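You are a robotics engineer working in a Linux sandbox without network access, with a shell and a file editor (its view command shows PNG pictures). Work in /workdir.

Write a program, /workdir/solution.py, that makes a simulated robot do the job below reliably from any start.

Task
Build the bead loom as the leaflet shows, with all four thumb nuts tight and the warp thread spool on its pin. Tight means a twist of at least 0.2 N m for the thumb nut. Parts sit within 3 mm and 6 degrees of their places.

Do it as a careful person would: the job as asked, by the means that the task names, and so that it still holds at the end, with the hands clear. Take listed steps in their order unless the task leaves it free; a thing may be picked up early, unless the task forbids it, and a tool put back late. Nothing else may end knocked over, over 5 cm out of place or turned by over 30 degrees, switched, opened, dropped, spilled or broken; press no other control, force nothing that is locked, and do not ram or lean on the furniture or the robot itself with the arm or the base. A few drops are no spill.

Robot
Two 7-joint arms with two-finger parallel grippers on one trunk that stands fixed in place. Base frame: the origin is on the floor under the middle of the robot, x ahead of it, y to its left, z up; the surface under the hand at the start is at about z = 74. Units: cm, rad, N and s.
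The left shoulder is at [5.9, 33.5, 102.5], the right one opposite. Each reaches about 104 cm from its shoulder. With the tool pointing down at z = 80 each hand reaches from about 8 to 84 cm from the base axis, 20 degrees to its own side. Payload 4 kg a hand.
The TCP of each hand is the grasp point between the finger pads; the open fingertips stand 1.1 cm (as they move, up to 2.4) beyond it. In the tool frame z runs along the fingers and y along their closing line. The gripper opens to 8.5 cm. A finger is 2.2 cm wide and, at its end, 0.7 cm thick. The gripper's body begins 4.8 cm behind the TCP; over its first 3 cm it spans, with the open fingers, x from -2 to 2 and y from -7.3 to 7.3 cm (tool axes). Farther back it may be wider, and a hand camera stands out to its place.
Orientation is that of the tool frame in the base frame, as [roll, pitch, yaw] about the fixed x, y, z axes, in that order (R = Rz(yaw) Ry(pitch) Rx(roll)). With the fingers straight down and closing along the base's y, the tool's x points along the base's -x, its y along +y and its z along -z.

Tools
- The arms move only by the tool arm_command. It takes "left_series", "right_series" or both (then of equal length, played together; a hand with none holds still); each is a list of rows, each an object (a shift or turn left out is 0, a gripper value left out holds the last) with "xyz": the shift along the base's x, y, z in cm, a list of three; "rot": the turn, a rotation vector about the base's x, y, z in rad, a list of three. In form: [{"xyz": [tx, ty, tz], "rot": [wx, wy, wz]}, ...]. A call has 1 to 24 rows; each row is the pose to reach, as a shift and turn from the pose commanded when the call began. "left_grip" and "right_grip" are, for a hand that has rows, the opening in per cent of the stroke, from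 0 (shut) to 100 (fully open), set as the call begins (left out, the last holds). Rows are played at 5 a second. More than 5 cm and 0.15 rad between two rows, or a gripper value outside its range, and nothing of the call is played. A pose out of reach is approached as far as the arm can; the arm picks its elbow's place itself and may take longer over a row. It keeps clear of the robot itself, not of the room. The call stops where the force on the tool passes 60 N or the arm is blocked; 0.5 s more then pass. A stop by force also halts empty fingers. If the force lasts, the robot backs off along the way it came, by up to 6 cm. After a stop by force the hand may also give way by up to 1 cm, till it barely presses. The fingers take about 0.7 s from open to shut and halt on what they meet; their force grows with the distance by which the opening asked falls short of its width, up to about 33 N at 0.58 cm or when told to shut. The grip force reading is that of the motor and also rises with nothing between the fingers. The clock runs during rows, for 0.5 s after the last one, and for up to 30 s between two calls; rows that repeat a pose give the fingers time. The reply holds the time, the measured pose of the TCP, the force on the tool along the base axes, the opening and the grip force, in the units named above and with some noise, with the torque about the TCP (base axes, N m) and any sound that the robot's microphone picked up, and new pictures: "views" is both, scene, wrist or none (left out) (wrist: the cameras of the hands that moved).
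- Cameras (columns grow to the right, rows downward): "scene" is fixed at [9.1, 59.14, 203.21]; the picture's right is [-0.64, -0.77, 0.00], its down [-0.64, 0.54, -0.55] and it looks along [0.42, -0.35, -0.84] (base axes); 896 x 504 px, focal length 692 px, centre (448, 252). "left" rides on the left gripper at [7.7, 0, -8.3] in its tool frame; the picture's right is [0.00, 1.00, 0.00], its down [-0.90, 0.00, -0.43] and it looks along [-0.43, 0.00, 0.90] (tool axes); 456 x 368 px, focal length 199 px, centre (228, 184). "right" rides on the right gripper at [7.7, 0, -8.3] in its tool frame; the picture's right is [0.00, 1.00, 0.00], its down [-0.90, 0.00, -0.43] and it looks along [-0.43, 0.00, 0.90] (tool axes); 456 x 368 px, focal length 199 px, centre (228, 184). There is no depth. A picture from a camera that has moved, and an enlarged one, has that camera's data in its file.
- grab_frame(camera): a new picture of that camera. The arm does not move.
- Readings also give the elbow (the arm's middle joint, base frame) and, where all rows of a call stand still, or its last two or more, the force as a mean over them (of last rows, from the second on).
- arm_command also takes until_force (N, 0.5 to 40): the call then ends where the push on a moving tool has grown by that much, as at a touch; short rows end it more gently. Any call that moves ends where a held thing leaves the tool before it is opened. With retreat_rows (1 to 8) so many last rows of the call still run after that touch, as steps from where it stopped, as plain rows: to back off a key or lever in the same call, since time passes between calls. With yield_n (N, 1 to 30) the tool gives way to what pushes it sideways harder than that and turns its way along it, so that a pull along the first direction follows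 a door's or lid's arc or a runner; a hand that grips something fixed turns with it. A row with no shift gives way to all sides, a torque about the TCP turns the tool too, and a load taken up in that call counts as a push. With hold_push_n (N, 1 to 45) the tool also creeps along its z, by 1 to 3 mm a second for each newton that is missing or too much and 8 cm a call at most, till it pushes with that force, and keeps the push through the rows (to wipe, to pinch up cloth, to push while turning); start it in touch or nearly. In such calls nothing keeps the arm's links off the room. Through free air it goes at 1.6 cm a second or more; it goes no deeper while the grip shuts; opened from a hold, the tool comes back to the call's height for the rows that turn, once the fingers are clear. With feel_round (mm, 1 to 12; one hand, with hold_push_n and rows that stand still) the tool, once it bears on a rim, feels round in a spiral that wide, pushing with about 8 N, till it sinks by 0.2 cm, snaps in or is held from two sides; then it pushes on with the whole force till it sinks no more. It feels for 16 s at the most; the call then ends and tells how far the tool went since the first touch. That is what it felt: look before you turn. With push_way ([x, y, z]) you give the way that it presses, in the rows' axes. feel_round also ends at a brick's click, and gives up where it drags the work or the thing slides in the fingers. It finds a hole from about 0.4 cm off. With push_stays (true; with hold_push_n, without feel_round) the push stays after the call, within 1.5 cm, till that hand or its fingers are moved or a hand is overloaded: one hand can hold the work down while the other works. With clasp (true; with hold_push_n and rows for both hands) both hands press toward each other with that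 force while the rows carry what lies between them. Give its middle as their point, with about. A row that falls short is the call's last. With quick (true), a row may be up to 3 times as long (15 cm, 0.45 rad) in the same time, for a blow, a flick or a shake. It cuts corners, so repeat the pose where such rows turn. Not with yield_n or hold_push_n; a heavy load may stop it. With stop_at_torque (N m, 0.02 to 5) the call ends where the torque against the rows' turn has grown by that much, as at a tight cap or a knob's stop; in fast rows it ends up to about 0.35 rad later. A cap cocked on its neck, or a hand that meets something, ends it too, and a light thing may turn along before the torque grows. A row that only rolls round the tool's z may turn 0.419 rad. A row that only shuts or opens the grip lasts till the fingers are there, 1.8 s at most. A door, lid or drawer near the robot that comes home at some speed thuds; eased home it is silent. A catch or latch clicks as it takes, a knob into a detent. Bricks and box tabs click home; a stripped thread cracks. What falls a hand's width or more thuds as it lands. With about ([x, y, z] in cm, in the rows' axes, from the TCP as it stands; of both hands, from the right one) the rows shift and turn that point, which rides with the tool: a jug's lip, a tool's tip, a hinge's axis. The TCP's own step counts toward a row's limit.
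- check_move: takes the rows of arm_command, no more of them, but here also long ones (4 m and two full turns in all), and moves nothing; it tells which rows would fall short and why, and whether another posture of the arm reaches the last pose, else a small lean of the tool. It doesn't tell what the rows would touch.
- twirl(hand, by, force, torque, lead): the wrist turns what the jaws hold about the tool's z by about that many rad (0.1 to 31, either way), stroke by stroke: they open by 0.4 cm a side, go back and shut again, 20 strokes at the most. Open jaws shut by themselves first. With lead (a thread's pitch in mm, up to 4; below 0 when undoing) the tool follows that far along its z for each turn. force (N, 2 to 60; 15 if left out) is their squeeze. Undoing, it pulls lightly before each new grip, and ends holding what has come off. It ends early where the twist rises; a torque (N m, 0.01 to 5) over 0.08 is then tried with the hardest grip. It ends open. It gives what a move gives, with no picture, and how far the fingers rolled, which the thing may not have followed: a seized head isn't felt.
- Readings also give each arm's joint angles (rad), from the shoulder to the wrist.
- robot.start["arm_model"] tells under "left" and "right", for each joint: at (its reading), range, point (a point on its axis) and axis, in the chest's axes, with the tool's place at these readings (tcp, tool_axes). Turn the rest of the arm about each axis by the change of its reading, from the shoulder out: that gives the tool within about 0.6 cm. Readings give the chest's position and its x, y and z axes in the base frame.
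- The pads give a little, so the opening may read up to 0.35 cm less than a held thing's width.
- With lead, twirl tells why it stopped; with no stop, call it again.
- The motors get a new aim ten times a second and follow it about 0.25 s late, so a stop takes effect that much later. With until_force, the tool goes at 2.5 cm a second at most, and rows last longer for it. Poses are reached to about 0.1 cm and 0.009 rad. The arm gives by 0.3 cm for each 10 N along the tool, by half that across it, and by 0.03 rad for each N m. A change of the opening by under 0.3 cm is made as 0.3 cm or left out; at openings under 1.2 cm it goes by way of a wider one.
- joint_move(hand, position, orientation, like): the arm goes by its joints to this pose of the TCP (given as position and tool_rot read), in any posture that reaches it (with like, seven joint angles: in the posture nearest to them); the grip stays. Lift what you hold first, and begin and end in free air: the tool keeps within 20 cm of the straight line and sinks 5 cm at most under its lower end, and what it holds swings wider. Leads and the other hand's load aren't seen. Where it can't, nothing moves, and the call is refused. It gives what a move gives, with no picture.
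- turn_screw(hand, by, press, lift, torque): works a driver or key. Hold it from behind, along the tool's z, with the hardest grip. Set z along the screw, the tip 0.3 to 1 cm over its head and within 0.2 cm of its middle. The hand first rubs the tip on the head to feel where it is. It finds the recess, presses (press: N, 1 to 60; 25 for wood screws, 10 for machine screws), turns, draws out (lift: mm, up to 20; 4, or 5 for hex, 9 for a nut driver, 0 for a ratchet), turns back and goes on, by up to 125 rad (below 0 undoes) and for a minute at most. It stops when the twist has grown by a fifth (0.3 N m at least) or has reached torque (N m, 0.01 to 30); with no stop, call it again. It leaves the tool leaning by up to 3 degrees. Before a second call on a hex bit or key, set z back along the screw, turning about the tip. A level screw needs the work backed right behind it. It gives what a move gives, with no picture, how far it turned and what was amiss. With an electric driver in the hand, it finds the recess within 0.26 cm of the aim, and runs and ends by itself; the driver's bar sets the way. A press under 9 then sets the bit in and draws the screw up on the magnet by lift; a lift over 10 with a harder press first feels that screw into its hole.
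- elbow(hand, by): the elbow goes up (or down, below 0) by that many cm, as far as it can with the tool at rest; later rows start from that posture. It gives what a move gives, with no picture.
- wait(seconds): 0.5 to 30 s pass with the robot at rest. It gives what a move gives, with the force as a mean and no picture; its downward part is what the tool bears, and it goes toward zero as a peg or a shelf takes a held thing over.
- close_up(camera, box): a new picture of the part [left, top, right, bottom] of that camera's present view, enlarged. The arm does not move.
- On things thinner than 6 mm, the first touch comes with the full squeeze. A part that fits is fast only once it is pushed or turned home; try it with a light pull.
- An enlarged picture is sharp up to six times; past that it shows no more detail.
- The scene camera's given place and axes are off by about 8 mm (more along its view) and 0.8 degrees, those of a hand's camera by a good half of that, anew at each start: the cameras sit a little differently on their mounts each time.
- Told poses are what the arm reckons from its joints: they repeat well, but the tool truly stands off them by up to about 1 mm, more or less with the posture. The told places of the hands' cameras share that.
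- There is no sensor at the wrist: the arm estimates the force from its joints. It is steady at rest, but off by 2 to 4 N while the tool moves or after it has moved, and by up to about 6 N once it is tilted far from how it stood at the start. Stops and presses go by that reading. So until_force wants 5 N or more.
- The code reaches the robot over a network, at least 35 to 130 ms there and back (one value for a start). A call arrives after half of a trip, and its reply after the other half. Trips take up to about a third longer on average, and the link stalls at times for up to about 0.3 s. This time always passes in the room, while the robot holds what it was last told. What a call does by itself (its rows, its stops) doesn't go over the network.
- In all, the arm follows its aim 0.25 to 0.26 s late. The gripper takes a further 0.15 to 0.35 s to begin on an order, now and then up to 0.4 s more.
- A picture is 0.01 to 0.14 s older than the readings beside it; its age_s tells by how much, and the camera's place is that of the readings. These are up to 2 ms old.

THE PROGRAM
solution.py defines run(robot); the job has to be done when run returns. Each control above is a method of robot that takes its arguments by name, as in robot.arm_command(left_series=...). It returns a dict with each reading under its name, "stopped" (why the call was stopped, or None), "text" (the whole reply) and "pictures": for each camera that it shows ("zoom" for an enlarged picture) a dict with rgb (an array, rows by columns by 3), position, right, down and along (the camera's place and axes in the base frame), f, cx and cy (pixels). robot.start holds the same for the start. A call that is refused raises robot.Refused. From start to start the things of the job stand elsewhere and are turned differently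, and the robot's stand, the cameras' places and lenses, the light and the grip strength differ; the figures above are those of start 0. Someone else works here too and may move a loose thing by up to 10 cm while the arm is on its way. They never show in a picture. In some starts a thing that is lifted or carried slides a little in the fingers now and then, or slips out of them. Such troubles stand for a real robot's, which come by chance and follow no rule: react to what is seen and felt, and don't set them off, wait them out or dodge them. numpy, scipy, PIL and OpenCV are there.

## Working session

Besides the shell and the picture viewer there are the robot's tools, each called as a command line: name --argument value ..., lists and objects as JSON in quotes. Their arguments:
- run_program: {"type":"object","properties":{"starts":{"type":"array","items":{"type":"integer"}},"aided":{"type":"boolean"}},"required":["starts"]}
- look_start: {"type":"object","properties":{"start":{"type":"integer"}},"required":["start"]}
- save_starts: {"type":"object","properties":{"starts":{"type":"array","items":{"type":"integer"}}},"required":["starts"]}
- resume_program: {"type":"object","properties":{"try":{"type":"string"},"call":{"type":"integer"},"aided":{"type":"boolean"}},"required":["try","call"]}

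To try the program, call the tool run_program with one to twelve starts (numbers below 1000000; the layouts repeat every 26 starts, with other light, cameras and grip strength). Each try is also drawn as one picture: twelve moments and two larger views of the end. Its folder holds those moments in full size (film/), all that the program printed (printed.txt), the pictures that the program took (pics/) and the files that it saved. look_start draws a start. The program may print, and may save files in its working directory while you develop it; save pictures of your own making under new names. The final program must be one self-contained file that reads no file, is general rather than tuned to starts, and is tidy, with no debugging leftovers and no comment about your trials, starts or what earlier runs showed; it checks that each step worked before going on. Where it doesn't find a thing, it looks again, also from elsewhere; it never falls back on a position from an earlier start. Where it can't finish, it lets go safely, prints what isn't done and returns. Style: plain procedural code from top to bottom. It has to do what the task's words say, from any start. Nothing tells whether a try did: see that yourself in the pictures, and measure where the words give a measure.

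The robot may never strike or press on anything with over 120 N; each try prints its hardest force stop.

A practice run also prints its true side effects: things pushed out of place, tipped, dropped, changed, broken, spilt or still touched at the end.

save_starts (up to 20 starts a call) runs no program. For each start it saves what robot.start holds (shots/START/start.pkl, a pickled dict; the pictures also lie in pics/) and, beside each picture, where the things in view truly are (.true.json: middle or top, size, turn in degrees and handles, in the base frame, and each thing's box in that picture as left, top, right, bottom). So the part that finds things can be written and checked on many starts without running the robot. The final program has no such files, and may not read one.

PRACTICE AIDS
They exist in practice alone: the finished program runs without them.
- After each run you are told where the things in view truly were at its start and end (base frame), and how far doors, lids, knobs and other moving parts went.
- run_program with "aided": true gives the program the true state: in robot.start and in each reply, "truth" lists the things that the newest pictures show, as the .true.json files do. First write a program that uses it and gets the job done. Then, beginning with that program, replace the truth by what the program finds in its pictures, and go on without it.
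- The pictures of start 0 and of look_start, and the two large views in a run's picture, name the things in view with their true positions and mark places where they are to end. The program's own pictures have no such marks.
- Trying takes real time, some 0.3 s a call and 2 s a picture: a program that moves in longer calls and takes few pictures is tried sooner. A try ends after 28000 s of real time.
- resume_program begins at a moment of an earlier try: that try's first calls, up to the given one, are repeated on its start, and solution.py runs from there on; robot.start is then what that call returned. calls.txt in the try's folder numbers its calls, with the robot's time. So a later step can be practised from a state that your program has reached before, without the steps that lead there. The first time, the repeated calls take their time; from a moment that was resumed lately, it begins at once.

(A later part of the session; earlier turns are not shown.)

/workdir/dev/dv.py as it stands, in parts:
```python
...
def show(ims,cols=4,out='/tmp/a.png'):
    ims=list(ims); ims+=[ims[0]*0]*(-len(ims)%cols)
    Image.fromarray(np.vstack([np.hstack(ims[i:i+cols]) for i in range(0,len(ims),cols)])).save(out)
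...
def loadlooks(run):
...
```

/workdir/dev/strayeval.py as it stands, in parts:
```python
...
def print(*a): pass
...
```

```bash
cd /workdir; sed -n 305,345p src/f_job.py; cat dev/drops2.py; cat dev/hook.py; cat dev/build.py
```

```text
    print('slide', hand, part['kind'], centre_of(part), plan['shift'])  #D
    take_turn(hand)
    travel(hand, shifted(plan["tool"], (CARRY - lowest([hand_at(plan["tool"], 0)])) * UP))
    set_opening(hand, 0)
    if press(hand, shifted(plan["tool"], -0.5 * UP), 6):
        follow(hand, between(hand, arm["aim"], shifted(arm["aim"], plan["shift"]), 0.7), hold_push_n=8, push_way=[0, 0, -1])
        part["pose"] = shifted(part["pose"], plan["shift"])
    rise(hand)
    forget(part)


def clear_hands():
    """After a step has gone wrong: sets what a hand holds on the table, and lifts the hands clear."""
    for hand, arm in arms.items():
        for afresh in (True, False):
            try:
                rise(hand)
                if arm["held"]:
                    part, pose = arm["held"], arm["tool"] @ arm["in_hand"]
                    put = afresh and free_spot(hand, part["kind"], pose, arm["grasp"], part["lie"], all_things())
                    put_down(hand, put or arm["source"])
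            except Trouble as trouble:
                print(f"While clearing the hand: {trouble}.")


# ---------------------------------------------------------------- bringing the base within reach

def loom_seat(x, y, z, yaw=0.0):
    return make_pose((x, y, z), yaw * UP)


def studs_in_reach(base, margin):
    """Whether a hand can stand upright over each stud, as it must to turn the nut."""
    def reach(hand, stud):
        return norm(np.r_[stud[:2], world["table"] + CARRY + 2.9 + WRIST] - SHOULDERS[hand])

    return all(min(reach(hand, stud) for hand in HANDS) < REACH - margin
               for stud in apply(base, [(x, y, 0) for x, y in STUDS]))


def plan_drag():

_insert = insert; _drops = {'side': 1, 'roller': 0, 'bridge': 2, 'rail': 1, 'nut': 0, 'spool': 0}; _rng = np.random.default_rng(int(_tm.time() * 1000) % 100000); _just = {}
STEPS[4:] = []
_NAME = {'side': 'loom side', 'rail': 'loom top rail', 'roller': 'warp roller', 'bridge': 'spring bridge', 'spool': 'warp thread spool', 'nut': 'thumb nut'}
def insert(hand, seat, entry):
    arm = arms[hand]; kind = arm['held']['kind']; key = (kind, len(world['fitted']))
    if _drops[kind] > 0 and key not in _just:
        _just[key] = 1; _drops[kind] -= 1; B = world['base']['pose']
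        if kind == 'bridge': pose = B @ make_pose((_rng.uniform(-4, 4), _rng.uniform(-1, 1), 0), (_rng.uniform(-.5, .5) + np.pi / 2) * UP) @ seat @ make_pose((0, 0, 0)); pose[:2, 3] = apply(B, (_rng.uniform(-3, 3), _rng.uniform(-1, 1), 0))[:2]
        else: pose = B @ make_pose((0, np.sign(seat[1, 3]) * _rng.uniform(2.4, 3.2), 0), _rng.uniform(-.05, .05) * UP) @ seat
        tool = overhead(kind, pose, arm['grasp'])
        if strain(hand, tool) < np.inf:
            travel(hand, tool)
            arm['held'] = None; set_opening(hand, arm['width'] + 1.5); call('wait', seconds=1.5); look(hand)
            world['lost_near'] = arm['tool'][:3, 3]; world['plan'] = None
            print('DROP', kind, [(t['centre'], t['yaw'], t.get('tilt')) for t in _S['last'].get('truth') or [] if t['name'] == _NAME[kind] and norm(np.array(t['centre'][:2]) - arm['tool'][:2, 3]) < 22])
            raise Trouble('dropped on purpose')
    return _insert(hand, seat, entry)
_pr = plan_relay; _ps = plan_slide; _slid = set()
def plan_relay(parts, seat=None, keep_out=()):
    if parts and (parts[0]['lie'] or is_stray(parts[0])) and parts[0]['kind'] not in _slid: return None
    return _pr(parts, seat, keep_out)
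def plan_slide(part):
    _slid.add(part['kind']); p = _ps(part)
    if p:
        for k in (5, 3, 2, 1):
            if clearance([dict(part, pose=shifted(part['pose'], j * p['shift'] + .4 * UP)) for j in np.arange(1, k + .1, .5)], without(all_things(), part)) > .1: p['shift'] = k * p['shift']; break
    return p


import pickle as _pk, builtins as _bi, time as _tm, traceback as _tb
np.set_printoptions(precision=3, suppress=True, linewidth=200)
_LOG = []; _S = {'t': 0, 'n': 0}
_F = open('log.txt', 'w')
def print(*a):
    _bi.print('[%d %.0f]' % (_S['n'], _S['t']), *a, flush=True, file=_F)
    if str(a[0]).startswith('The loom'): _bi.print(*a)
class _Spy:
    def __init__(s, r): s.r = r; s.start = r.start; s.Refused = r.Refused
    def __getattr__(s, k):
        f = getattr(s.r, k)
        def g(*a, **kw):
            _S['n'] += 1
            r = f(*a, **kw); _S['t'] = r.get('time', _S['t']); _S['last'] = r
            snd = [l for l in r.get('text', '').split('\n') if 'sound' in l.lower() or 'heard' in l.lower()]
            if snd: print('   SOUND', snd)
            return r
        return g
def NUTS():
    return [(t['centre'], t['yaw']) for t in _S['last'].get('truth') or [] if t['name'] == 'thumb nut' and t['centre'][2] > 80 and any(norm(np.array(t['centre'][:2]) - a['tool'][:2, 3]) < 2 for a in arms.values())]
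_look = look
def look(hand):
    v = _look(hand); a = arms[hand]; r = _S['last']
    _LOG.append(dict(n=_S['n'], hand=hand, pic=r['pictures'][hand], width=a['width'], truth=r.get('truth'), mount=world['mount'][hand],
                     held=(a['held']['kind'], a['in_hand']) if a['held'] else None,
                     things=[(t['kind'], t['pose'], t['lie']) for t in all_things()], nfit=len(world['fitted'])))
    return v
_cc = colour_cast
def colour_cast(pictures):
    _S.setdefault('survey', []).append(pictures)
    return _cc(pictures)
_run = run
def run(robot):
    t0 = _tm.process_time()
    try: _run(_Spy(robot))
    except Exception: _bi.print(_tb.format_exc())
    print('cpu %.0f' % (_tm.process_time() - t0))
    _pk.dump((_LOG, world.get('gains')), open('looks.pkl', 'wb')); _pk.dump(_S.get('survey'), open('survey.pkl', 'wb'))
import glob,sys,re
src=''.join(open(f).read() for f in sorted(glob.glob('/workdir/src/[a-z]_*.py')))
if 'final' in sys.argv:
    src=''.join(l for l in src.splitlines(True) if not l.rstrip().endswith('#D'))
else:
    src+=open('/workdir/dev/hook.py').read()
    for f in sys.argv[1:]: src+=open(f).read()
open('/workdir/solution.py','w').write(src); compile(src,'s','exec'); print(len(src.splitlines()),'lines')
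```

```bash
cd /workdir; for s in 37 40 27 43; do echo == $s; grep -E "DROP|slide|stray |relay|Trying|rests|^fit|loom is" runs/023_start$s/log.txt | cut -c1-170 | head -60; done
```

```text
== 37
[57 152] DROP side [([69.5, 0.6, 74.8], -94.0, 90)]
[57 152] Trying again: dropped on purpose.
[75 194]    rests side [69.529  0.498 74.8  ] 0.93 1.5707963267948966 1.50
[96 232] relay left rail [57.433 18.307 74.6  ] -> [57. 21.] cost 0.0 True 0 0
[110 257] relay right nut [ 74.366 -11.817  74.8  ] -> [ 75. -15.] cost 0.4 False 0 0
[120 278] Trying again: the nut has slipped out of the fingers.
[139 316]    rests nut [72.307 -8.694 74.8  ] 0.89 3.141592653589793 -2.31
[139 316] slide left side [69.423  0.604 74.8  ] [0.262 3.59  0.   ]
[165 381]    rests side [69.808  4.14  74.8  ] 0.94 1.5707963267948966 1.50
[165 381] relay left side [69.808  4.14  74.8  ] -> [80.912 31.002] cost 13.2 False 1.5707963267948966 1.5707963267948966
[182 418] relay left side [81.  33.  74.8] -> [80.914 30.82 ] cost 3.3 False 1.5707963267948966 0.1
[219 495]    rests side [81.142 30.635 76.   ] 0.96 0 2.71
[299 634] DROP bridge [([58.8, -0.5, 77.5], 24.0, 0)]
[299 634] Trying again: dropped on purpose.
[319 678]    stray bridge [58.89  -0.626 77.397] 0.23 -0.06 -1.13
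[319 678] slide left bridge [58.89  -0.626 77.397] [ 1.019 -2.173  0.   ]
[345 741]    stray bridge [59.554 -2.686 77.46 ] 0.26 -0.07 1.95
[345 741] relay left bridge [59.554 -2.686 77.46 ] -> [47.119 -0.953] cost 11.4 False -0.0740648773115947 -0.0740648773115947
[376 812]    rests bridge [46.993 -0.87  75.675] 0.94 0 1.96
[411 875] DROP bridge [([59.4, -9.2, 80.3], -88.0, 0), ([59.8, 0.5, 77.5], 8.0, 0)]
[411 875] Trying again: dropped on purpose.
[431 918]    stray bridge [59.857  0.2   77.56 ] 0.20 -0.09 1.64
[431 918] relay left bridge [59.857  0.2   77.56 ] -> [47.15  1.01] cost 11.2 False -0.08752382561903559 -0.08752382561903559
[461 986]    rests bridge [46.926  1.091 75.675] 0.95 0 1.64
[494 1040] DROP rail [([67.0, 0.7, 74.6], -88.0, 0)]
[494 1040] Trying again: dropped on purpose.
[512 1080]    rests rail [66.935  0.598 74.6  ] 0.98 0 1.61
[533 1114] Trying again: no hand can get at the rail.
[551 1160]    rests rail [66.935  0.609 74.6  ] 0.99 0 1.61
[551 1160] Trying again: no hand can get at the rail.
[569 1207]    rests rail [66.934  0.607 74.6  ] 0.99 0 1.61
[569 1207] Trying again: no hand can get at the rail.
[587 1255]    rests rail [66.934  0.594 74.6  ] 0.99 0 1.61
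[587 1255] Trying again: no hand can get at the rail.
[605 1302]    rests rail [66.942  0.602 74.6  ] 0.98 0 1.61
[605 1302] Trying again: no hand can get at the rail.
[623 1350]    rests rail [66.951  0.617 74.6  ] 0.99 0 1.61
[623 1350] Trying again: no hand can get at the rail.
[641 1399]    rests rail [66.943  0.614 74.6  ] 0.98 0 1.61
[641 1399] Trying again: no hand can get at the rail.
[659 1447]    rests rail [66.966  0.604 74.6  ] 0.99 0 1.61
[659 1447] Trying again: no hand can get at the rail.
[677 1494]    rests rail [66.969  0.61  74.6  ] 0.99 0 1.61
[677 1494] Trying again: no hand can get at the rail.
[695 1543]    rests rail [66.957  0.605 74.6  ] 0.98 0 1.61
[698 1549] The loom isn't finished: a rail couldn't be fitted; a rail isn't fitted.
== 40
[57 153] DROP side [([74.3, 15.0, 74.8], 101.0, 90)]
[57 153] Trying again: dropped on purpose.
[75 195]    rests side [74.338 15.051 74.8  ] 0.97 1.5707963267948966 1.76
[96 232] slide left side [74.338 15.051 74.8  ] [ 1.128 -5.893  0.   ]
[121 290]    rests side [75.523  9.227 74.8  ] 0.98 1.5707963267948966 1.75
[121 290] relay left side [75.523  9.227 74.8  ] -> [ 49.049 -22.56 ] cost 12.9 False 1.5707963267948966 1.5707963267948966
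[135 318] relay right side [ 51.  -23.   74.8] -> [ 54.888 -31.166] cost 3.3 False 1.5707963267948966 0.1
[177 412]    rests side [ 55.064 -30.984  76.   ] 0.97 0 2.55
[219 484] relay left roller [81.511 19.936 75.269] -> [75. 23.] cost 3.9 False 0 0
[267 573] DROP bridge [([63.0, 14.8, 77.5], 177.0, 0)]
[267 573] Trying again: dropped on purpose.
[287 614]    stray bridge [63.005 14.706 77.371] 0.29 0.04 -1.63
[287 614] slide left bridge [63.005 14.706 77.371] [-0.382 -5.988  0.   ]
[314 678]    stray bridge [62.787  9.056 77.48 ] 0.27 -0.05 -1.64
[314 678] relay left bridge [62.787  9.056 77.48 ] -> [52.922  9.006] cost 14.8 False -0.04514201446156046 -0.04514201446156046
[347 754]    rests bridge [53.025  8.78  75.675] 0.94 0 1.50
[387 836] DROP bridge [([63.4, 12.0, 77.5], 176.0, 0), ([63.8, 5.4, 80.3], -86.0, 0)]
[387 836] Trying again: dropped on purpose.
[405 873]    stray bridge [63.514 11.954 77.516] 0.26 0.09 -1.60
[405 873] relay left bridge [63.514 11.954 77.516] -> [53.157 10.995] cost 12.3 False 0.09134249450208747 0.09134249450208747
[438 945]    rests bridge [53.061 11.068 75.675] 0.95 0 1.54
[472 1003] DROP rail [([60.2, 33.5, 74.6], 0.0, 0), ([72.3, 15.0, 74.8], -84.0, 90)]
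[472 1003] Trying again: dropped on purpose.
[490 1043]    rests rail [72.262 15.003 74.8  ] 0.97 1.5707963267948966 1.67
[514 1084] slide left rail [72.285 14.974 74.8  ] [10.364 22.75   0.   ]
[541 1154]    rests rail [79.242 30.799 74.8  ] 0.98 1.5707963267948966 1.66
[541 1154] relay left rail [79.242 30.799 74.8  ] -> [72.402 32.945] cost 14.2 False 1.5707963267948966 1.5707963267948966
[556 1184] relay left rail [73.  33.  74.8] -> [74.876 36.567] cost 0.0 False 1.5707963267948966 0.85
[570 1208] Trying again: the rail has slipped out of the fingers.
[590 1248]    rests rail [75.202 37.937 74.6  ] 0.99 0 2.86
[626 1324] Trying again: the rail doesn't go in.
[669 1408] Trying again: the rail doesn't go in.
[712 1492] Trying again: the rail doesn't go in.
[755 1577] Trying again: the rail doesn't go in.
[798 1661] Trying again: the rail doesn't go in.
[845 1760] Trying again: the rail doesn't go in.
[888 1847] Trying again: the rail doesn't go in.
[905 1884] Trying again: the fingers didn't get hold of the rail.
[925 1930]    rests rail [47.115 -2.963 74.6  ] 0.99 0 1.63
[935 1953] Trying again: the rail has slipped out of the fingers.
[953 1996]    rests rail [47.3   -2.768 74.6  ] 0.99 0 1.64
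[990 2078] Trying again: the rail doesn't go in.
[1033 2169] Trying again: the rail doesn't go in.
[1044 2189] The loom isn't finished: a rail couldn't be fitted; a rail isn't fitted.
== 27
[57 152] DROP side [([73.3, 12.0, 75.6], -92.0, 63)]
[57 152] Trying again: dropped on purpose.
[77 196]    stray side [73.434 12.072 75.641] 0.94 -1.08 -1.61
[77 196] relay left roller [77.495 -1.736 75.269] -> [79. -3.] cost 4.5 False 0 0
[91 230] slide left side [73.401 11.947 75.641] [-0.253 -5.995  0.   ]
[114 284]    rests side [73.348 12.018 74.8  ] 0.73 1.5707963267948966 1.54
[135 322] relay left side [73.348 12.018 74.8  ] -> [70.988 43.   ] cost 12.9 False 1.5707963267948966 1.5707963267948966
[142 337] Trying again: the side isn't where it was.
[162 379]    stray side [73.461 12.047 75.631] 0.93 -1.09 -1.61
[162 379] Trying again: no hand can get at the side.
[182 433]    stray side [73.468 12.062 75.668] 0.94 1.09 1.53
[182 433] Trying again: no hand can get at the side.
[202 488]    stray side [73.463 12.044 75.63 ] 0.95 1.08 1.53
[202 488] Trying again: no hand can get at the side.
[222 543]    stray side [73.48  12.027 75.637] 0.93 -1.09 -1.61
[222 543] Trying again: no hand can get at the side.
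[242 597]    stray side [73.484 12.053 75.647] 0.94 -1.09 -1.61
[242 597] Trying again: no hand can get at the side.
[262 652]    stray side [73.486 12.047 75.655] 0.95 1.08 1.53
[262 652] Trying again: no hand can get at the side.
[282 709]    stray side [73.467 12.054 75.651] 0.95 1.09 1.53
[282 709] Trying again: no hand can get at the side.
[302 765]    stray side [73.478 12.027 75.698] 0.94 -1.06 -1.61
[302 765] Trying again: no hand can get at the side.
[322 820]    stray side [73.498 12.039 75.628] 0.94 1.09 1.53
[325 828] The loom isn't finished: a side couldn't be fitted; a side isn't fitted; a roller isn't fitted; a roller isn't fitted; a bridge isn't fitted; a bridge isn't fit
== 43
[57 152] DROP side [([76.9, 16.5, 74.8], 105.0, 90)]
[57 152] Trying again: dropped on purpose.
[75 192]    rests side [76.954 16.528 74.8  ] 0.95 1.5707963267948966 1.84
[98 234] relay left rail [65.198 33.561 74.6  ] -> [65. 43.] cost 0.0 True 0 0
[112 258] slide left side [77.048 16.34  74.8  ] [ 0.315 -1.158  0.   ]
[137 315]    rests side [77.352 15.526 74.8  ] 0.95 1.5707963267948966 1.84
[137 315] relay left side [77.352 15.526 74.8  ] -> [72.798 47.01 ] cost 12.9 False 1.5707963267948966 1.5707963267948966
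[151 341] relay left side [73.  49.  74.8] -> [72.98  48.801] cost 3.3 False 1.5707963267948966 0.1
[157 353] Trying again: the fingers didn't get hold of the side.
[176 394]    rests side [73.295 49.069 74.8  ] 0.93 1.5707963267948966 3.04
[176 394] relay left side [73.295 49.069 74.8  ] -> [72.958 48.605] cost 3.7 False 1.5707963267948966 0.2
[185 410] Trying again: the side has slipped out of the fingers.
[203 450]    rests side [72.001 47.488 74.8  ] 0.95 1.5707963267948966 -3.07
[203 450] relay left side [72.001 47.488 74.8  ] -> [73. 49.] cost 3.6 False 1.5707963267948966 0
[212 466] Trying again: the side has slipped out of the fingers.
[231 508]    rests side [72.066 46.677 74.8  ] 0.94 1.5707963267948966 -3.12
[231 508] relay left side [72.066 46.677 74.8  ] -> [73.004 48.8  ] cost 3.3 False 1.5707963267948966 0.1
[240 524] Trying again: the side has slipped out of the fingers.
[259 565]    rests side [72.034 46.586 74.8  ] 0.92 1.5707963267948966 -3.12
[259 565] relay left side [72.034 46.586 74.8  ] -> [73.012 48.447] cost 3.9 False 1.5707963267948966 0.28
[294 637]    rests side [73.246 48.477 76.   ] 0.97 0 0.02
[351 737] Trying again: the right arm didn't get to where it was sent.
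[436 884] DROP rail [([78.4, 16.6, 74.8], -77.0, 90)]
[436 884] Trying again: dropped on purpose.
[454 923]    rests rail [78.473 16.689 74.8  ] 0.99 1.5707963267948966 -1.33
[475 957] slide left rail [78.473 16.689 74.8  ] [ 1.405 -5.833  0.   ]
[500 1011]    rests rail [79.925 10.962 74.8  ] 0.98 1.5707963267948966 1.80
[500 1011] relay left rail [79.925 10.962 74.8  ] -> [82.556 13.075] cost 1.8 False 1.5707963267948966 0.85
[536 1088]    rests rail [82.411 13.304 74.6  ] 0.99 0 1.40
[536 1088] relay left rail [82.411 13.304 74.6  ] -> [73. 35.] cost 4.5 False 0 0
[587 1186] The loom is built.
```

```bash
cd /workdir; sed -n '/^\[590 1248\]/,/^\[712 1492\]/p' runs/023_start40/log.txt | cut -c1-200; ls runs/023_start40 runs/023_start40/film; cat runs/023_start40/printed.txt | head
```

```text
[590 1248]    lies rail {0: 0.99, 1.57: 0.89}
[590 1248]    rests rail [75.202 37.937 74.6  ] 0.99 0 2.86
[590 1248] fit rail left cost 0.45 [75.202 37.937 74.6  ] -> [59.101 14.33 ] 3.4000000000000004 2.6
[593 1254]    seen rail 0.99 [75.193 37.941 74.6  ] [-0.009  0.004 -0.   ]
[597 1263]    grip left rail 1.6 [ 0.034 -0.021 -0.012] [-0.003  0.     0.   ] [-0.22, 1.11, -0.307, 0.97, 0.267, 0.955, 0.241]
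[600 1268]    held 0.94 0.95 [-0.002  0.022] 0.006 [0.054 0.091 0.014] w 1.6
[602 1270]    held 0.96 0.96 [0.011 0.047] 0.002 [0.053 0.088 0.014] w 1.6
[602 1270]    loom 0.92 0.92 0.92 [ 0.011 -0.07 ] -0.0018 [0.01  0.011]
[604 1272]    held 0.95 0.96 [0.009 0.048] 0.002 [0.053 0.089 0.014] w 1.6
[604 1272]    loom 0.92 0.92 0.92 [-0.009 -0.007] 0.0002 [0.008 0.009]
[606 1274]    miss [-0.007  0.042] [ 0.006 -0.002  0.001]
[607 1276]    pushed 0 left 2.15 [-0.037 -0.018] [ 0.6 -0.6 -0.8]
[609 1282]    pushed 0.2 left 1.19 [-0.017 -0.038] [0.5 0.6 0. ]
[611 1289]    pushed 0.35 left 1.18 [ 0.013 -0.038] [-1.2  0.  -0.9]
[613 1296]    pushed 0.35 left 1.17 [-0.007 -0.028] [-0.1 -1.6 -0.3]
[616 1299]    held 0.83 0.96 [ 0.051 -0.165] -0.067 [0.062 0.093 0.013] w 1.6
[616 1299]    loom 0.90 0.91 0.90 [-0.02   0.026] 0.0017 [0.014 0.012]
[618 1301]    miss [-0.043  0.011] [ 0.001  0.004 -0.002]
[619 1303]    pushed 0 left 1.20 [ 0.027 -0.009] [-0.3  0.1 -1. ]
[621 1310]    pushed 0.2 left 1.19 [ 0.037 -0.029] [ 0.1 -0.6 -0.6]
[623 1316]    pushed 0.35 left 1.15 [-0.033 -0.019] [ 0.8 -2.8 -1.3]
[625 1322]    pushed 0.35 left 1.16 [0.017 0.011] [ 1.5 -2.1 -0.5]
[626 1324] Trying again: the rail doesn't go in.
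[629 1327]    held 0.82 0.95 [ 0.065 -0.122] -0.071 [0.058 0.086 0.012] w 1.6
[631 1332]    put [ 0.012 -0.045  0.14 ] 1.6 [0.159, 0.915, -0.527, 1.555, 0.447, 0.716, 0.682]
[633 1335] fit rail left cost 0.00 [53.   5.  74.6] -> [59.154 14.314] 3.4000000000000004 2.6
[636 1339]    seen rail 0.99 [53.013  5.033 74.6  ] [0.013 0.033 0.   ]
[640 1347]    grip left rail 1.6 [ 0.056 -0.033 -0.042] [ 0.001 -0.003 -0.001] [0.284, 0.934, -0.459, 1.456, 0.49, 0.869, 0.599]
[643 1351]    held 0.94 0.94 [0.071 0.027] 0.000 [0.079 0.104 0.013] w 1.6
[645 1353]    held 0.94 0.93 [0.071 0.028] -0.000 [0.066 0.088 0.011] w 1.6
[645 1353]    loom 0.94 0.94 0.94 [ 0.034 -0.053] -0.0038 [0.011 0.01 ]
[647 1355]    held 0.94 0.94 [0.077 0.035] -0.000 [0.065 0.086 0.011] w 1.6
[647 1355]    loom 0.93 0.93 0.93 [-0.015  0.013] 0.0011 [0.01  0.008]
[649 1357]    miss [ 0.014 -0.081] [-0.003  0.003  0.003]
[650 1359]    pushed 0 left 1.42 [-0.026 -0.041] [ 0.6  0.3 -0.9]
[652 1366]    pushed 0.2 left 0.91 [-0.026 -0.001] [-0.2 -0.1 -1.2]
[654 1372]    pushed 0.35 left 0.91 [-0.006 -0.071] [-0.2  1.2 -2.1]
[656 1379]    pushed 0.35 left 0.91 [-0.036 -0.051] [-0.5  0.8 -0.5]
[659 1382]    held 0.86 0.97 [0.107 0.1  ] -0.068 [0.074 0.083 0.01 ] w 1.6
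[659 1382]    loom 0.92 0.92 0.92 [-0.016  0.005] 0.0006 [0.015 0.012]
[661 1384]    miss [ 0.028 -0.032] [ 0.004 -0.006 -0.001]
[662 1387]    pushed 0 left 0.92 [-0.032 -0.072] [-0.3  1.1 -0.6]
[664 1393]    pushed 0.2 left 0.92 [-0.022 -0.082] [ 0.8 -1.  -0.7]
[666 1400]    pushed 0.35 left 0.91 [-0.002 -0.072] [-0.2 -1.2  0.7]
[668 1406]    pushed 0.35 left 0.90 [0.038 0.028] [-1.8 -0.6 -0.2]
[669 1408] Trying again: the rail doesn't go in.
[672 1411]    held 0.88 0.96 [0.092 0.119] -0.068 [0.071 0.08  0.01 ] w 1.6
[674 1416]    put [ 0.076 -0.024 -0.11 ] 1.6 [0.305, 0.932, -0.428, 1.449, 0.464, 0.869, 0.618]
[676 1419] fit rail left cost 0.00 [53.   5.  74.6] -> [59.188 14.328] 3.4000000000000004 2.6
[679 1422]    seen rail 0.99 [53.08   4.978 74.6  ] [ 0.08  -0.022 -0.   ]
[683 1430]    grip left rail 1.6 [-0.004  0.029  0.028] [ 0.002 -0.004 -0.   ] [0.302, 0.927, -0.424, 1.457, 0.454, 0.857, 0.627]
[686 1434]    held 0.94 0.93 [0.044 0.031] 0.003 [0.074 0.098 0.013] w 1.6
[688 1436]    held 0.94 0.93 [0.024 0.015] 0.003 [0.068 0.088 0.011] w 1.6
[688 1436]    loom 0.94 0.94 0.94 [ 0.023 -0.013] -0.0010 [0.011 0.01 ]
[690 1438]    held 0.94 0.94 [0.039 0.037] -0.000 [0.065 0.086 0.011] w 1.6
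[690 1438]    loom 0.93 0.93 0.93 [-0.013  0.01 ] 0.0004 [0.009 0.008]
[692 1440]    miss [-0.011  0.005] [0.004 0.001 0.002]
[693 1443]    pushed 0 left 1.48 [-0.011 -0.005] [-0.4 -1.  -1.7]
[695 1449]    pushed 0.2 left 0.92 [-0.011 -0.045] [ 0.4 -0.6 -1.6]
[697 1456]    pushed 0.35 left 0.91 [-0.051 -0.015] [ 1.6 -0.2 -0.6]
[699 1462]    pushed 0.35 left 0.92 [-0.061  0.005] [ 1.  -2.8 -1.7]
[702 1466]    held 0.92 0.96 [0.063 0.082] -0.064 [0.071 0.082 0.01 ] w 1.6
[702 1466]    loom 0.93 0.93 0.93 [-0.009 -0.026] 0.0000 [0.016 0.012]
[704 1468]    miss [-0.017  0.022] [ 0.001 -0.005 -0.002]
[705 1470]    pushed 0 left 0.92 [-0.007 -0.008] [ 0.8 -1.2 -0.5]
[707 1477]    pushed 0.2 left 0.91 [-0.007 -0.018] [ 0.6 -2.6 -0.4]
[709 1484]    pushed 0.35 left 0.91 [-0.067 -0.048] [ 0.2 -0.1 -1.3]
[711 1490]    pushed 0.35 left 0.87 [-0.047  0.002] [-0.2 -0.4 -0.9]
[712 1492] Trying again: the rail doesn't go in.
runs/023_start40:
calls.txt
film
film.png
log.txt
looks.pkl
pics
printed.txt
solution.py
survey.pkl

runs/023_start40/film:
00_0s.png
01_55s.png
02_136s.png
03_199s.png
04_323s.png
05_500s.png
06_776s.png
07_1008s.png
08_1241s.png
09_1455s.png
10_1793s.png
11_2189s.png
The loom isn't finished: a rail couldn't be fitted; a rail isn't fitted.
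```

```bash
cd /workdir; grep -nE "^\[[0-9 ]+\] fit|pushed|seated|miss" runs/023_start40/log.txt | cut -c1-200 | head -50; cat dev/dv.py
```

```text
5:[43 122] fit side left cost 0.00 [58.299 47.291 76.   ] -> [68.178 14.792] 3.4000000000000004 2.6
15:[75 195] fit side left cost 0.00 [63.37  59.287 76.   ] -> [68.076 14.978] 3.4000000000000004 2.6
23:[91 222]    miss [-0.022  0.052] [ 0.002 -0.001  0.   ]
24:[92 227]    pushed 0 left 0.21 [-0.022 -0.078] [ 0.  -0.1 -0.4]
26:[96 232]    seated 0.98 [-0.03   0.011  0.   ] [-0.  0. -0.]
47:[177 412] fit side right cost 0.90 [ 55.064 -30.984  76.   ] -> [59.246 14.276] 3.4000000000000004 2.6
55:[193 439]    miss [-0.009 -0.068] [ 0.002  0.004 -0.005]
56:[194 444]    pushed 0 left -0.01 [0.001 0.042] [ 0.5 -0.4  3.9]
58:[198 450]    seated 0.85 [ 0.042 -0.011  0.   ] [-0.     0.     0.002]
59:[198 450] fit roller right cost 0.45 [ 71.749 -29.837  75.269] -> [64.544  2.007] 4.2 3.4
67:[214 476]    miss [-0.009  0.026] [ 0.001  0.001 -0.004]
68:[215 479]    pushed 0 left -0.01 [0.001 0.026] [0.1 0.2 3.6]
70:[219 484]    seated 0.90 [ 0.083 -0.01  -0.   ] [ 0. -0.  0.]
75:[234 514] fit roller left cost 0.90 [75.    23.    75.269] -> [62.893 26.955] 4.2 3.4
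83:[250 542]    miss [ 0.045 -0.03 ] [0.    0.002 0.001]
84:[251 545]    pushed 0 left -0.04 [ 0.025 -0.04 ] [-0.6  2.2  2.9]
86:[255 551]    seated 0.92 [ 0.05  -0.038 -0.   ] [-0. -0. -0.]
87:[255 551] fit bridge left cost 0.00 [47.854  3.432 75.675] -> [64.237  5.43 ] 3.2 2.4
108:[347 754] fit bridge left cost 0.00 [53.025  8.78  75.675] -> [64.232  5.475] 3.2 2.4
117:[364 785]    miss [0.03  0.007] [ 0.003 -0.001  0.004]
118:[365 787]    pushed 0 left 0.57 [ 0.04  -0.013] [ 1.3  0.8 -0.5]
119:[367 794]    pushed 0.2 left 0.27 [ 0.05  -0.053] [ 0.7  1.1 -2.6]
121:[371 798]    seated 0.75 [-0.416 -0.006  0.   ] [ 0.     0.    -0.006]
123:[375 808]    seated 0.75 [ 0.09  -0.038  0.   ] [-0.     0.     0.004]
124:[375 808] fit bridge left cost 0.00 [ 47.975 -10.985  75.675] -> [63.035 23.822] 3.2 2.4
139:[438 945] fit bridge left cost 0.00 [53.061 11.068 75.675] -> [63.06 23.82] 3.2 2.4
147:[455 975]    miss [0.009 0.   ] [0.001 0.002 0.004]
148:[456 977]    pushed 0 left 0.15 [ 0.019 -0.06 ] [ 0.9  0.8 -1.8]
150:[460 982]    seated 0.74 [0.03  0.015 0.   ] [-0.    0.   -0.01]
151:[460 982] fit rail left cost 0.45 [73.654 41.625 74.6  ] -> [68.142 14.92 ] 3.4000000000000004 2.6
160:[490 1043] fit rail left cost 1.50 [60.206 33.587 74.6  ] -> [68.109 14.94 ] 2.7 2.6
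168:[506 1069]    miss [-0.01  -0.011] [-0.001  0.002 -0.001]
169:[507 1072]    pushed 0 left 0.69 [-0.02  -0.111] [ 0.5  0.6 -2.1]
170:[509 1078]    pushed 0.2 left -0.05 [ 0.02  -0.081] [-1.3 -2.1  7. ]
173:[514 1084]    seated 0.98 [0.023 0.029 0.   ] [-0.    -0.    -0.002]
195:[590 1248] fit rail left cost 0.45 [75.202 37.937 74.6  ] -> [59.101 14.33 ] 3.4000000000000004 2.6
203:[606 1274]    miss [-0.007  0.042] [ 0.006 -0.002  0.001]
204:[607 1276]    pushed 0 left 2.15 [-0.037 -0.018] [ 0.6 -0.6 -0.8]
205:[609 1282]    pushed 0.2 left 1.19 [-0.017 -0.038] [0.5 0.6 0. ]
206:[611 1289]    pushed 0.35 left 1.18 [ 0.013 -0.038] [-1.2  0.  -0.9]
207:[613 1296]    pushed 0.35 left 1.17 [-0.007 -0.028] [-0.1 -1.6 -0.3]
210:[618 1301]    miss [-0.043  0.011] [ 0.001  0.004 -0.002]
211:[619 1303]    pushed 0 left 1.20 [ 0.027 -0.009] [-0.3  0.1 -1. ]
212:[621 1310]    pushed 0.2 left 1.19 [ 0.037 -0.029] [ 0.1 -0.6 -0.6]
213:[623 1316]    pushed 0.35 left 1.15 [-0.033 -0.019] [ 0.8 -2.8 -1.3]
214:[625 1322]    pushed 0.35 left 1.16 [0.017 0.011] [ 1.5 -2.1 -0.5]
218:[633 1335] fit rail left cost 0.00 [53.   5.  74.6] -> [59.154 14.314] 3.4000000000000004 2.6
226:[649 1357]    miss [ 0.014 -0.081] [-0.003  0.003  0.003]
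227:[650 1359]    pushed 0 left 1.42 [-0.026 -0.041] [ 0.6  0.3 -0.9]
228:[652 1366]    pushed 0.2 left 0.91 [-0.026 -0.001] [-0.2 -0.1 -1.2]
import pickle,glob,sys,time
from PIL import Image
for f in sorted(glob.glob('/workdir/src/[a-c]_*.py')): exec(compile(open(f).read(),f,'exec'))
np.set_printoptions(precision=3,suppress=True,linewidth=170)
KIND={'loom base':'base','loom side':'side','loom top rail':'rail','warp roller':'roller','spring bridge':'bridge','warp thread spool':'spool','thumb nut':'nut'}
def true_thing(t):
    k=KIND[t['name']]; y=np.radians(t['yaw']); c=np.array(t['centre'],float); c[2]=t['foot_top_z'][0]
    if k in('roller','bridge'): y+=np.pi/2
    if k=='roller': c[2]+=1.3
    if k=='base':
        y+=np.pi; c[:2]+=2.85*np.array([np.cos(y),np.sin(y)])
    return make_thing(k,make_pose(c,(0,0,y)))
def loadlog(f):
    L,T=pickle.load(open(f,'rb'))
    world['gains']={h:colour_cast([p for p in L if p['hand']==h and p['tag']=='survey']) for h in HANDS}
    world['mount']={h:NOMINAL_MOUNT.copy() for h in HANDS}; world['table']=74.0; world['top']=np.ones(GRID.shape[:2],bool)
    V=[dict(make_view(p['hand'],p,p['width']),tag=p['tag']) for p in L]
    return V,[true_thing(t) for t in T if t['name'] in KIND]
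PAL=np.array([[128,128,128],[0,200,200],[255,230,0],[120,60,20],[255,0,80],[0,0,0]],np.uint8)
def draw(view,things,others=(),k=1,reach=.15):
    im=cv2.resize(view['rgb'].astype(np.uint8),None,fx=k,fy=k,interpolation=cv2.INTER_CUBIC)
    for t in things:
        l=outline(view,t,list(things)+list(others)); f=match_edges(view,l,reach)
        for p,g,s in zip(l['pixels'],f,l['scale']):
            u,v=(p*k).astype(int); im[max(v-(k>1),0):v+1,max(u-(k>1),0):u+1]=(0,255,0) if abs(g)<1+.1*s else (255,0,255)
    return im
def show(ims,cols=4,out='/tmp/a.png'):
    ims=list(ims); ims+=[ims[0]*0]*(-len(ims)%cols)
    Image.fromarray(np.vstack([np.hstack(ims[i:i+cols]) for i in range(0,len(ims),cols)])).save(out)
def off(a,b):
    d=inverse(b['pose'])@a['pose']; return np.r_[d[:3,3],np.degrees(turn_of(d))]

def loadlooks(run):
    L,g=pickle.load(open('/workdir/runs/%s/looks.pkl'%run,'rb'))
    world['gains']=g; world['table']=74.0; world['top']=np.ones(GRID.shape[:2],bool)
    world['mount']={h:NOMINAL_MOUNT.copy() for h in HANDS}
    for l in L: world['mount'][l['hand']]=l['mount']
    for l in L:
        v=l['view']=make_view(l['hand'],l['pic'],l['width'])
        if l['held']: v['carried']=[make_thing(l['held'][0],v['tool']@l['held'][1])]
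        l['T']=[make_thing(*t) for t in l['things']]
    return L

def loadcase(f):
    c=pickle.load(open(f,'rb'))
    world.update(gains=c['gains'],table=74.0,mount=c['mount'],top=(GRID[...,0]>38)&(GRID[...,0]<100)&(abs(GRID[...,1])<65))
    c['views']=[make_view(l['hand'],l['pic'],l['width']) for l in c['looks']]; c['T']=[make_thing(*t) for t in c['things']]
    return c
```

```bash
cd /workdir; cat > /tmp/v1.py <<'E'
exec(open('dev/dv.py').read())
L=loadlooks('023_start40')
ims=[]
for l in L:
    if l['n'] in (514,602,604,616,645,647,659,1041,1042,1043):
        print(l['n'],[(t['name'],t['centre'],t['yaw'],t.get('tilt')) for t in l['truth'] if t['name'] in('loom side','loom top rail','spring bridge','warp roller','loom base') ])
        ims.append(cv2.resize(l['view']['rgb'].astype(np.uint8),None,fx=1.4,fy=1.4,interpolation=cv2.INTER_CUBIC))
show(ims[:6],3)
E
python3 /tmp/v1.py
```

```text
514 [('loom base', [63.8, 11.8, 77.9], -86.0, 0), ('loom side', [59.1, 14.3, 77.8], -86.0, 0), ('loom top rail', [68.1, 14.9, 80.4], -86.0, 0), ('warp roller', [62.9, 27.0, 79.3], -86.0, 9), ('spring bridge', [63.0, 23.8, 80.3], -86.0, 0), ('loom side', [68.1, 14.9, 77.8], 94.0, 0), ('loom top rail', [72.3, 15.0, 74.8], -84.0, 90), ('warp roller', [64.5, 2.1, 79.3], -86.0, 9), ('spring bridge', [63.8, 5.4, 80.3], -86.0, 0)]
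602 [('loom base', [63.8, 11.8, 77.9], -86.0, 0), ('loom side', [59.1, 14.3, 77.8], -86.0, 0), ('loom top rail', [68.1, 14.9, 80.4], -86.0, 0), ('warp roller', [62.9, 27.0, 79.3], -86.0, 9), ('spring bridge', [63.0, 23.8, 80.3], -86.0, 0), ('loom side', [68.1, 14.9, 77.8], 94.0, 0), ('loom top rail', [59.1, 14.4, 85.0], -86.0, 0), ('warp roller', [64.5, 2.1, 79.3], -86.0, 9), ('spring bridge', [63.8, 5.4, 80.3], -86.0, 0)]
604 [('loom base', [63.8, 11.8, 77.9], -86.0, 0), ('loom side', [59.1, 14.3, 77.8], -86.0, 0), ('loom top rail', [68.1, 14.9, 80.4], -86.0, 0), ('warp roller', [62.9, 27.0, 79.3], -86.0, 9), ('spring bridge', [63.0, 23.8, 80.3], -86.0, 0), ('loom side', [68.1, 14.9, 77.8], 94.0, 0), ('loom top rail', [59.2, 14.4, 83.9], -86.0, 0), ('warp roller', [64.5, 2.1, 79.3], -86.0, 9), ('spring bridge', [63.8, 5.4, 80.3], -86.0, 0)]
616 [('loom base', [63.8, 11.8, 77.9], -86.0, 0), ('loom side', [59.1, 14.3, 77.8], -86.0, 0), ('loom top rail', [68.2, 14.9, 80.4], -86.0, 0), ('warp roller', [62.9, 27.0, 79.3], -86.0, 9), ('spring bridge', [63.1, 23.8, 80.3], -86.0, 0), ('loom side', [68.1, 14.9, 77.8], 94.0, 0), ('loom top rail', [59.1, 14.4, 83.7], -86.0, 4), ('warp roller', [64.5, 2.1, 79.3], -86.0, 9), ('spring bridge', [63.8, 5.4, 80.3], -86.0, 0)]
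645 [('loom base', [63.8, 11.8, 77.9], -86.0, 0), ('loom side', [59.2, 14.3, 77.8], -86.0, 0), ('loom top rail', [68.2, 14.9, 80.4], -86.0, 0), ('warp roller', [62.9, 27.0, 79.3], -86.0, 9), ('spring bridge', [63.1, 23.8, 80.3], -86.0, 0), ('loom side', [68.1, 14.9, 77.8], 94.0, 0), ('loom top rail', [59.1, 14.3, 85.0], -86.0, 0), ('warp roller', [64.5, 2.1, 79.3], -86.0, 9), ('spring bridge', [63.8, 5.4, 80.3], -86.0, 0)]
647 [('loom base', [63.8, 11.8, 77.9], -86.0, 0), ('loom side', [59.2, 14.3, 77.8], -86.0, 0), ('loom top rail', [68.2, 14.9, 80.4], -86.0, 0), ('warp roller', [62.9, 27.0, 79.3], -86.0, 9), ('spring bridge', [63.1, 23.8, 80.3], -86.0, 0), ('loom side', [68.1, 14.9, 77.8], 94.0, 0), ('loom top rail', [59.2, 14.3, 83.9], -87.0, 0), ('warp roller', [64.5, 2.1, 79.3], -86.0, 9), ('spring bridge', [63.8, 5.4, 80.3], -86.0, 0)]
659 [('loom base', [63.8, 11.8, 77.9], -86.0, 0), ('loom side', [59.2, 14.3, 77.8], -86.0, 0), ('loom top rail', [68.2, 14.9, 80.4], -86.0, 0), ('warp roller', [62.9, 27.0, 79.3], -86.0, 9), ('spring bridge', [63.1, 23.8, 80.3], -86.0, 0), ('loom side', [68.1, 14.9, 77.8], 94.0, 0), ('loom top rail', [59.2, 14.3, 84.0], -86.0, 4), ('warp roller', [64.5, 2.1, 79.3], -86.0, 9), ('spring bridge', [63.8, 5.3, 80.3], -86.0, 0)]
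```

View /tmp/a.png

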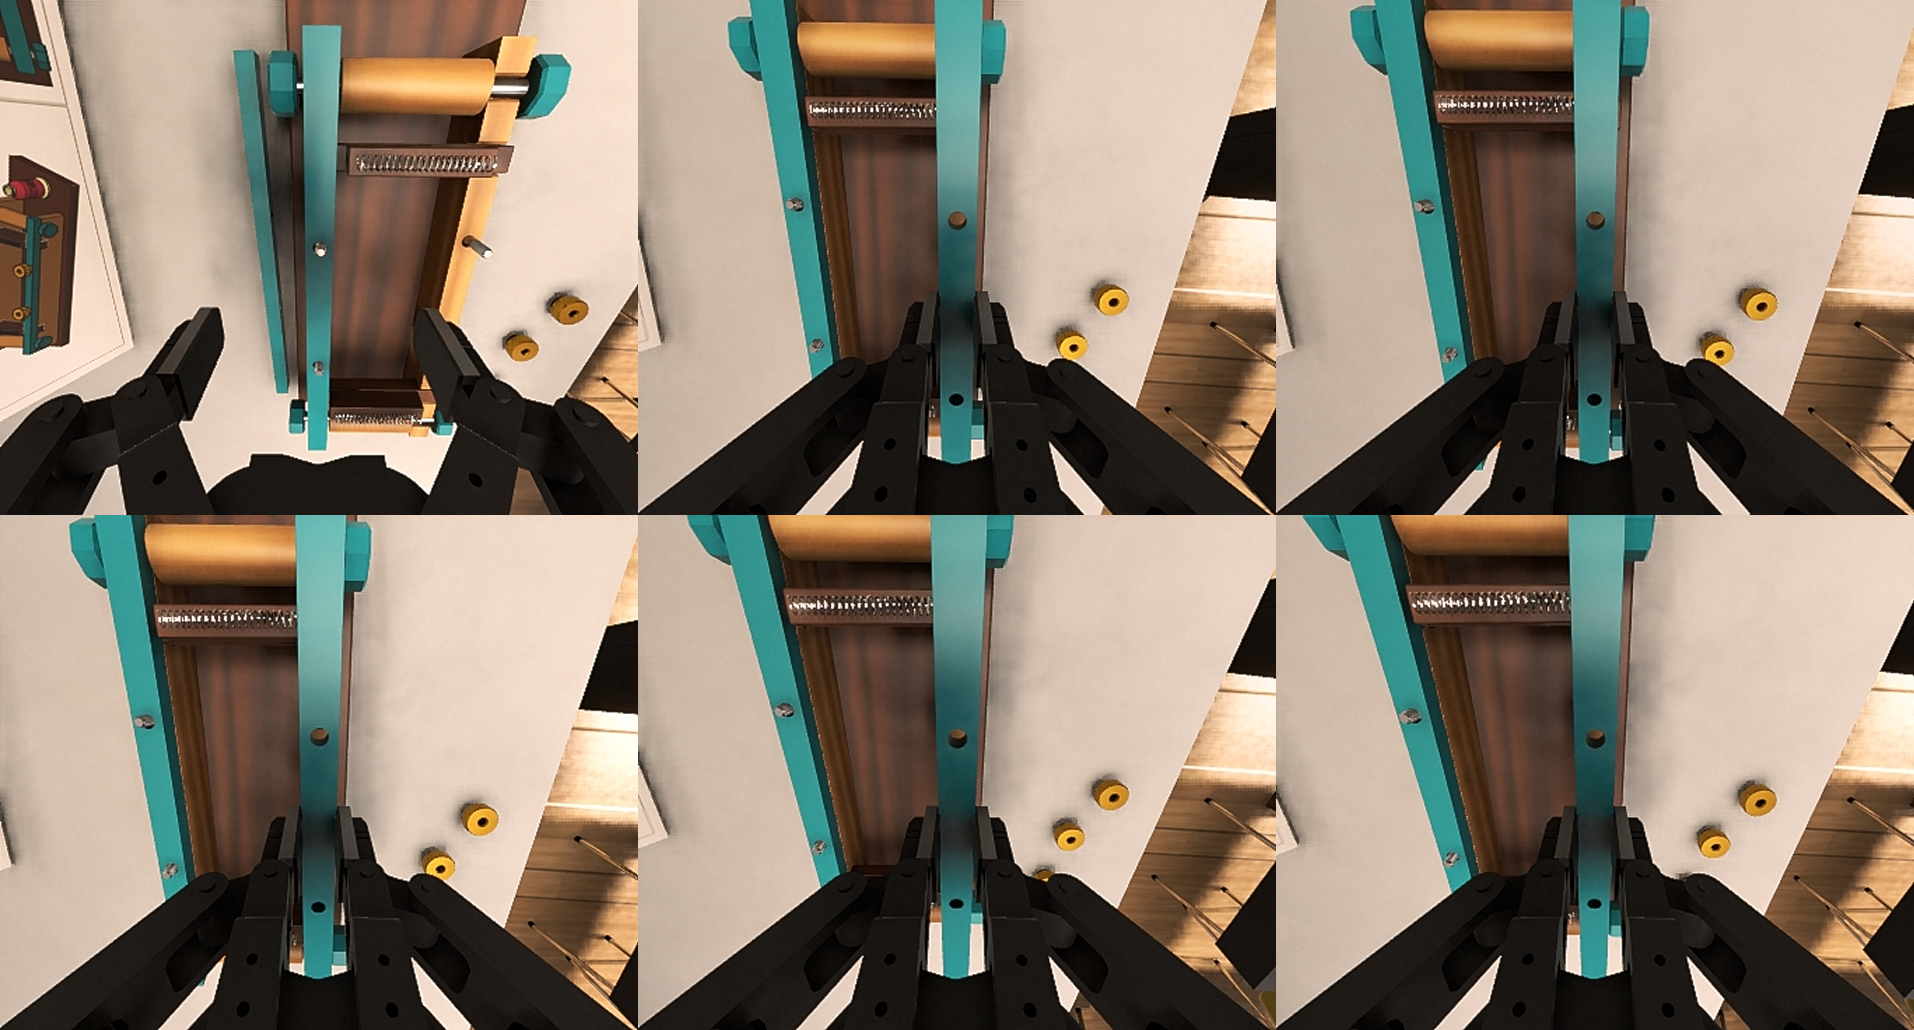

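```bash
cd /workdir; sed -n '106,124p' runs/023_start40/log.txt | cut -c1-200; cat > /tmp/v1.py <<'E'
exec(open('dev/dv.py').read())
L=loadlooks('023_start40')
ims=[]
for l in L:
    if 348<=l['n']<=376:
        print(l['n'],l['view']['tool'][:3,3],[(t['name'],t['centre'],t['yaw'],t.get('tilt')) for t in l['truth'] if t['name'] in('spring bridge',) ])
        ims.append(cv2.resize(l['view']['rgb'].astype(np.uint8),None,fx=1.4,fy=1.4,interpolation=cv2.INTER_CUBIC))
show(ims[:9],3)
E
python3 /tmp/v1.py
```

```text
[347 754]    lies bridge {0: 0.94, 1.57: 0.56}
[347 754]    rests bridge [53.025  8.78  75.675] 0.94 0 1.50
[347 754] fit bridge left cost 0.00 [53.025  8.78  75.675] -> [64.232  5.475] 3.2 2.4
[351 762]    seen bridge 0.98 [53.036  8.787 75.675] [0.011 0.007 0.   ]
[355 771]    grip left bridge 1.41 [ 0.006 -0.015  0.01 ] [-0.002 -0.002 -0.002] [0.113, 0.939, -0.646, 1.522, 0.661, 0.911, 0.66]
[358 777]    held 0.81 0.86 [0.012 0.043] 0.043 [0.078 0.177 0.037] w 1.41
[360 780]    held 0.80 0.86 [-0.041 -0.013] 0.047 [0.076 0.157 0.034] w 1.41
[360 780]    loom 0.95 0.94 0.95 [0.004 0.015] 0.0011 [0.01  0.007]
[362 783]    held 0.54 0.75 [0.437 0.348] 0.060 [0.068 0.144 0.034] w 1.41
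[362 783]    SLID
[362 783]    loom 0.94 0.94 0.94 [-0.003  0.006] 0.0004 [0.008 0.006]
[364 785]    miss [0.03  0.007] [ 0.003 -0.001  0.004]
[365 787]    pushed 0 left 0.57 [ 0.04  -0.013] [ 1.3  0.8 -0.5]
[367 794]    pushed 0.2 left 0.27 [ 0.05  -0.053] [ 0.7  1.1 -2.6]
[371 798]    loom 0.83 0.83 0.83 [-0.026 -0.006] -0.0012 [0.013 0.008]
[371 798]    seated 0.75 [-0.416 -0.006  0.   ] [ 0.     0.    -0.006]
[375 808]    loom 0.86 0.86 0.86 [0.012 0.002] 0.0003 [0.008 0.005]
[375 808]    seated 0.75 [ 0.09  -0.038  0.   ] [-0.     0.     0.004]
[375 808] fit bridge left cost 0.00 [ 47.975 -10.985  75.675] -> [63.035 23.822] 3.2 2.4
351 [53.117  8.817 88.148] [('spring bridge', [48.0, -11.0, 75.7], -11.0, 0), ('spring bridge', [53.0, 8.7, 75.7], 176.0, 0)]
358 [69.222  5.876 92.097] [('spring bridge', [48.0, -11.0, 75.7], -11.0, 0), ('spring bridge', [69.3, 5.8, 90.2], -86.0, 0)]
360 [64.308  5.578 88.082] [('spring bridge', [48.0, -11.0, 75.7], -11.0, 0), ('spring bridge', [64.3, 5.5, 86.1], -86.0, 0)]
362 [64.234  5.584 85.003] [('spring bridge', [48.0, -11.0, 75.7], -11.0, 0), ('spring bridge', [64.3, 5.5, 83.0], -86.0, 0)]
371 [63.655  5.478 86.838] [('spring bridge', [48.0, -11.0, 75.7], -11.0, 0), ('spring bridge', [63.8, 5.4, 80.3], -86.0, 0)]
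373 [60.68   7.162 93.027] [('spring bridge', [48.0, -11.0, 75.7], -11.0, 0), ('spring bridge', [63.8, 5.4, 80.3], -86.0, 0)]
375 [60.58   7.208 92.951] [('spring bridge', [48.0, -11.0, 75.7], -11.0, 0), ('spring bridge', [63.8, 5.4, 80.3], -86.0, 0)]
```

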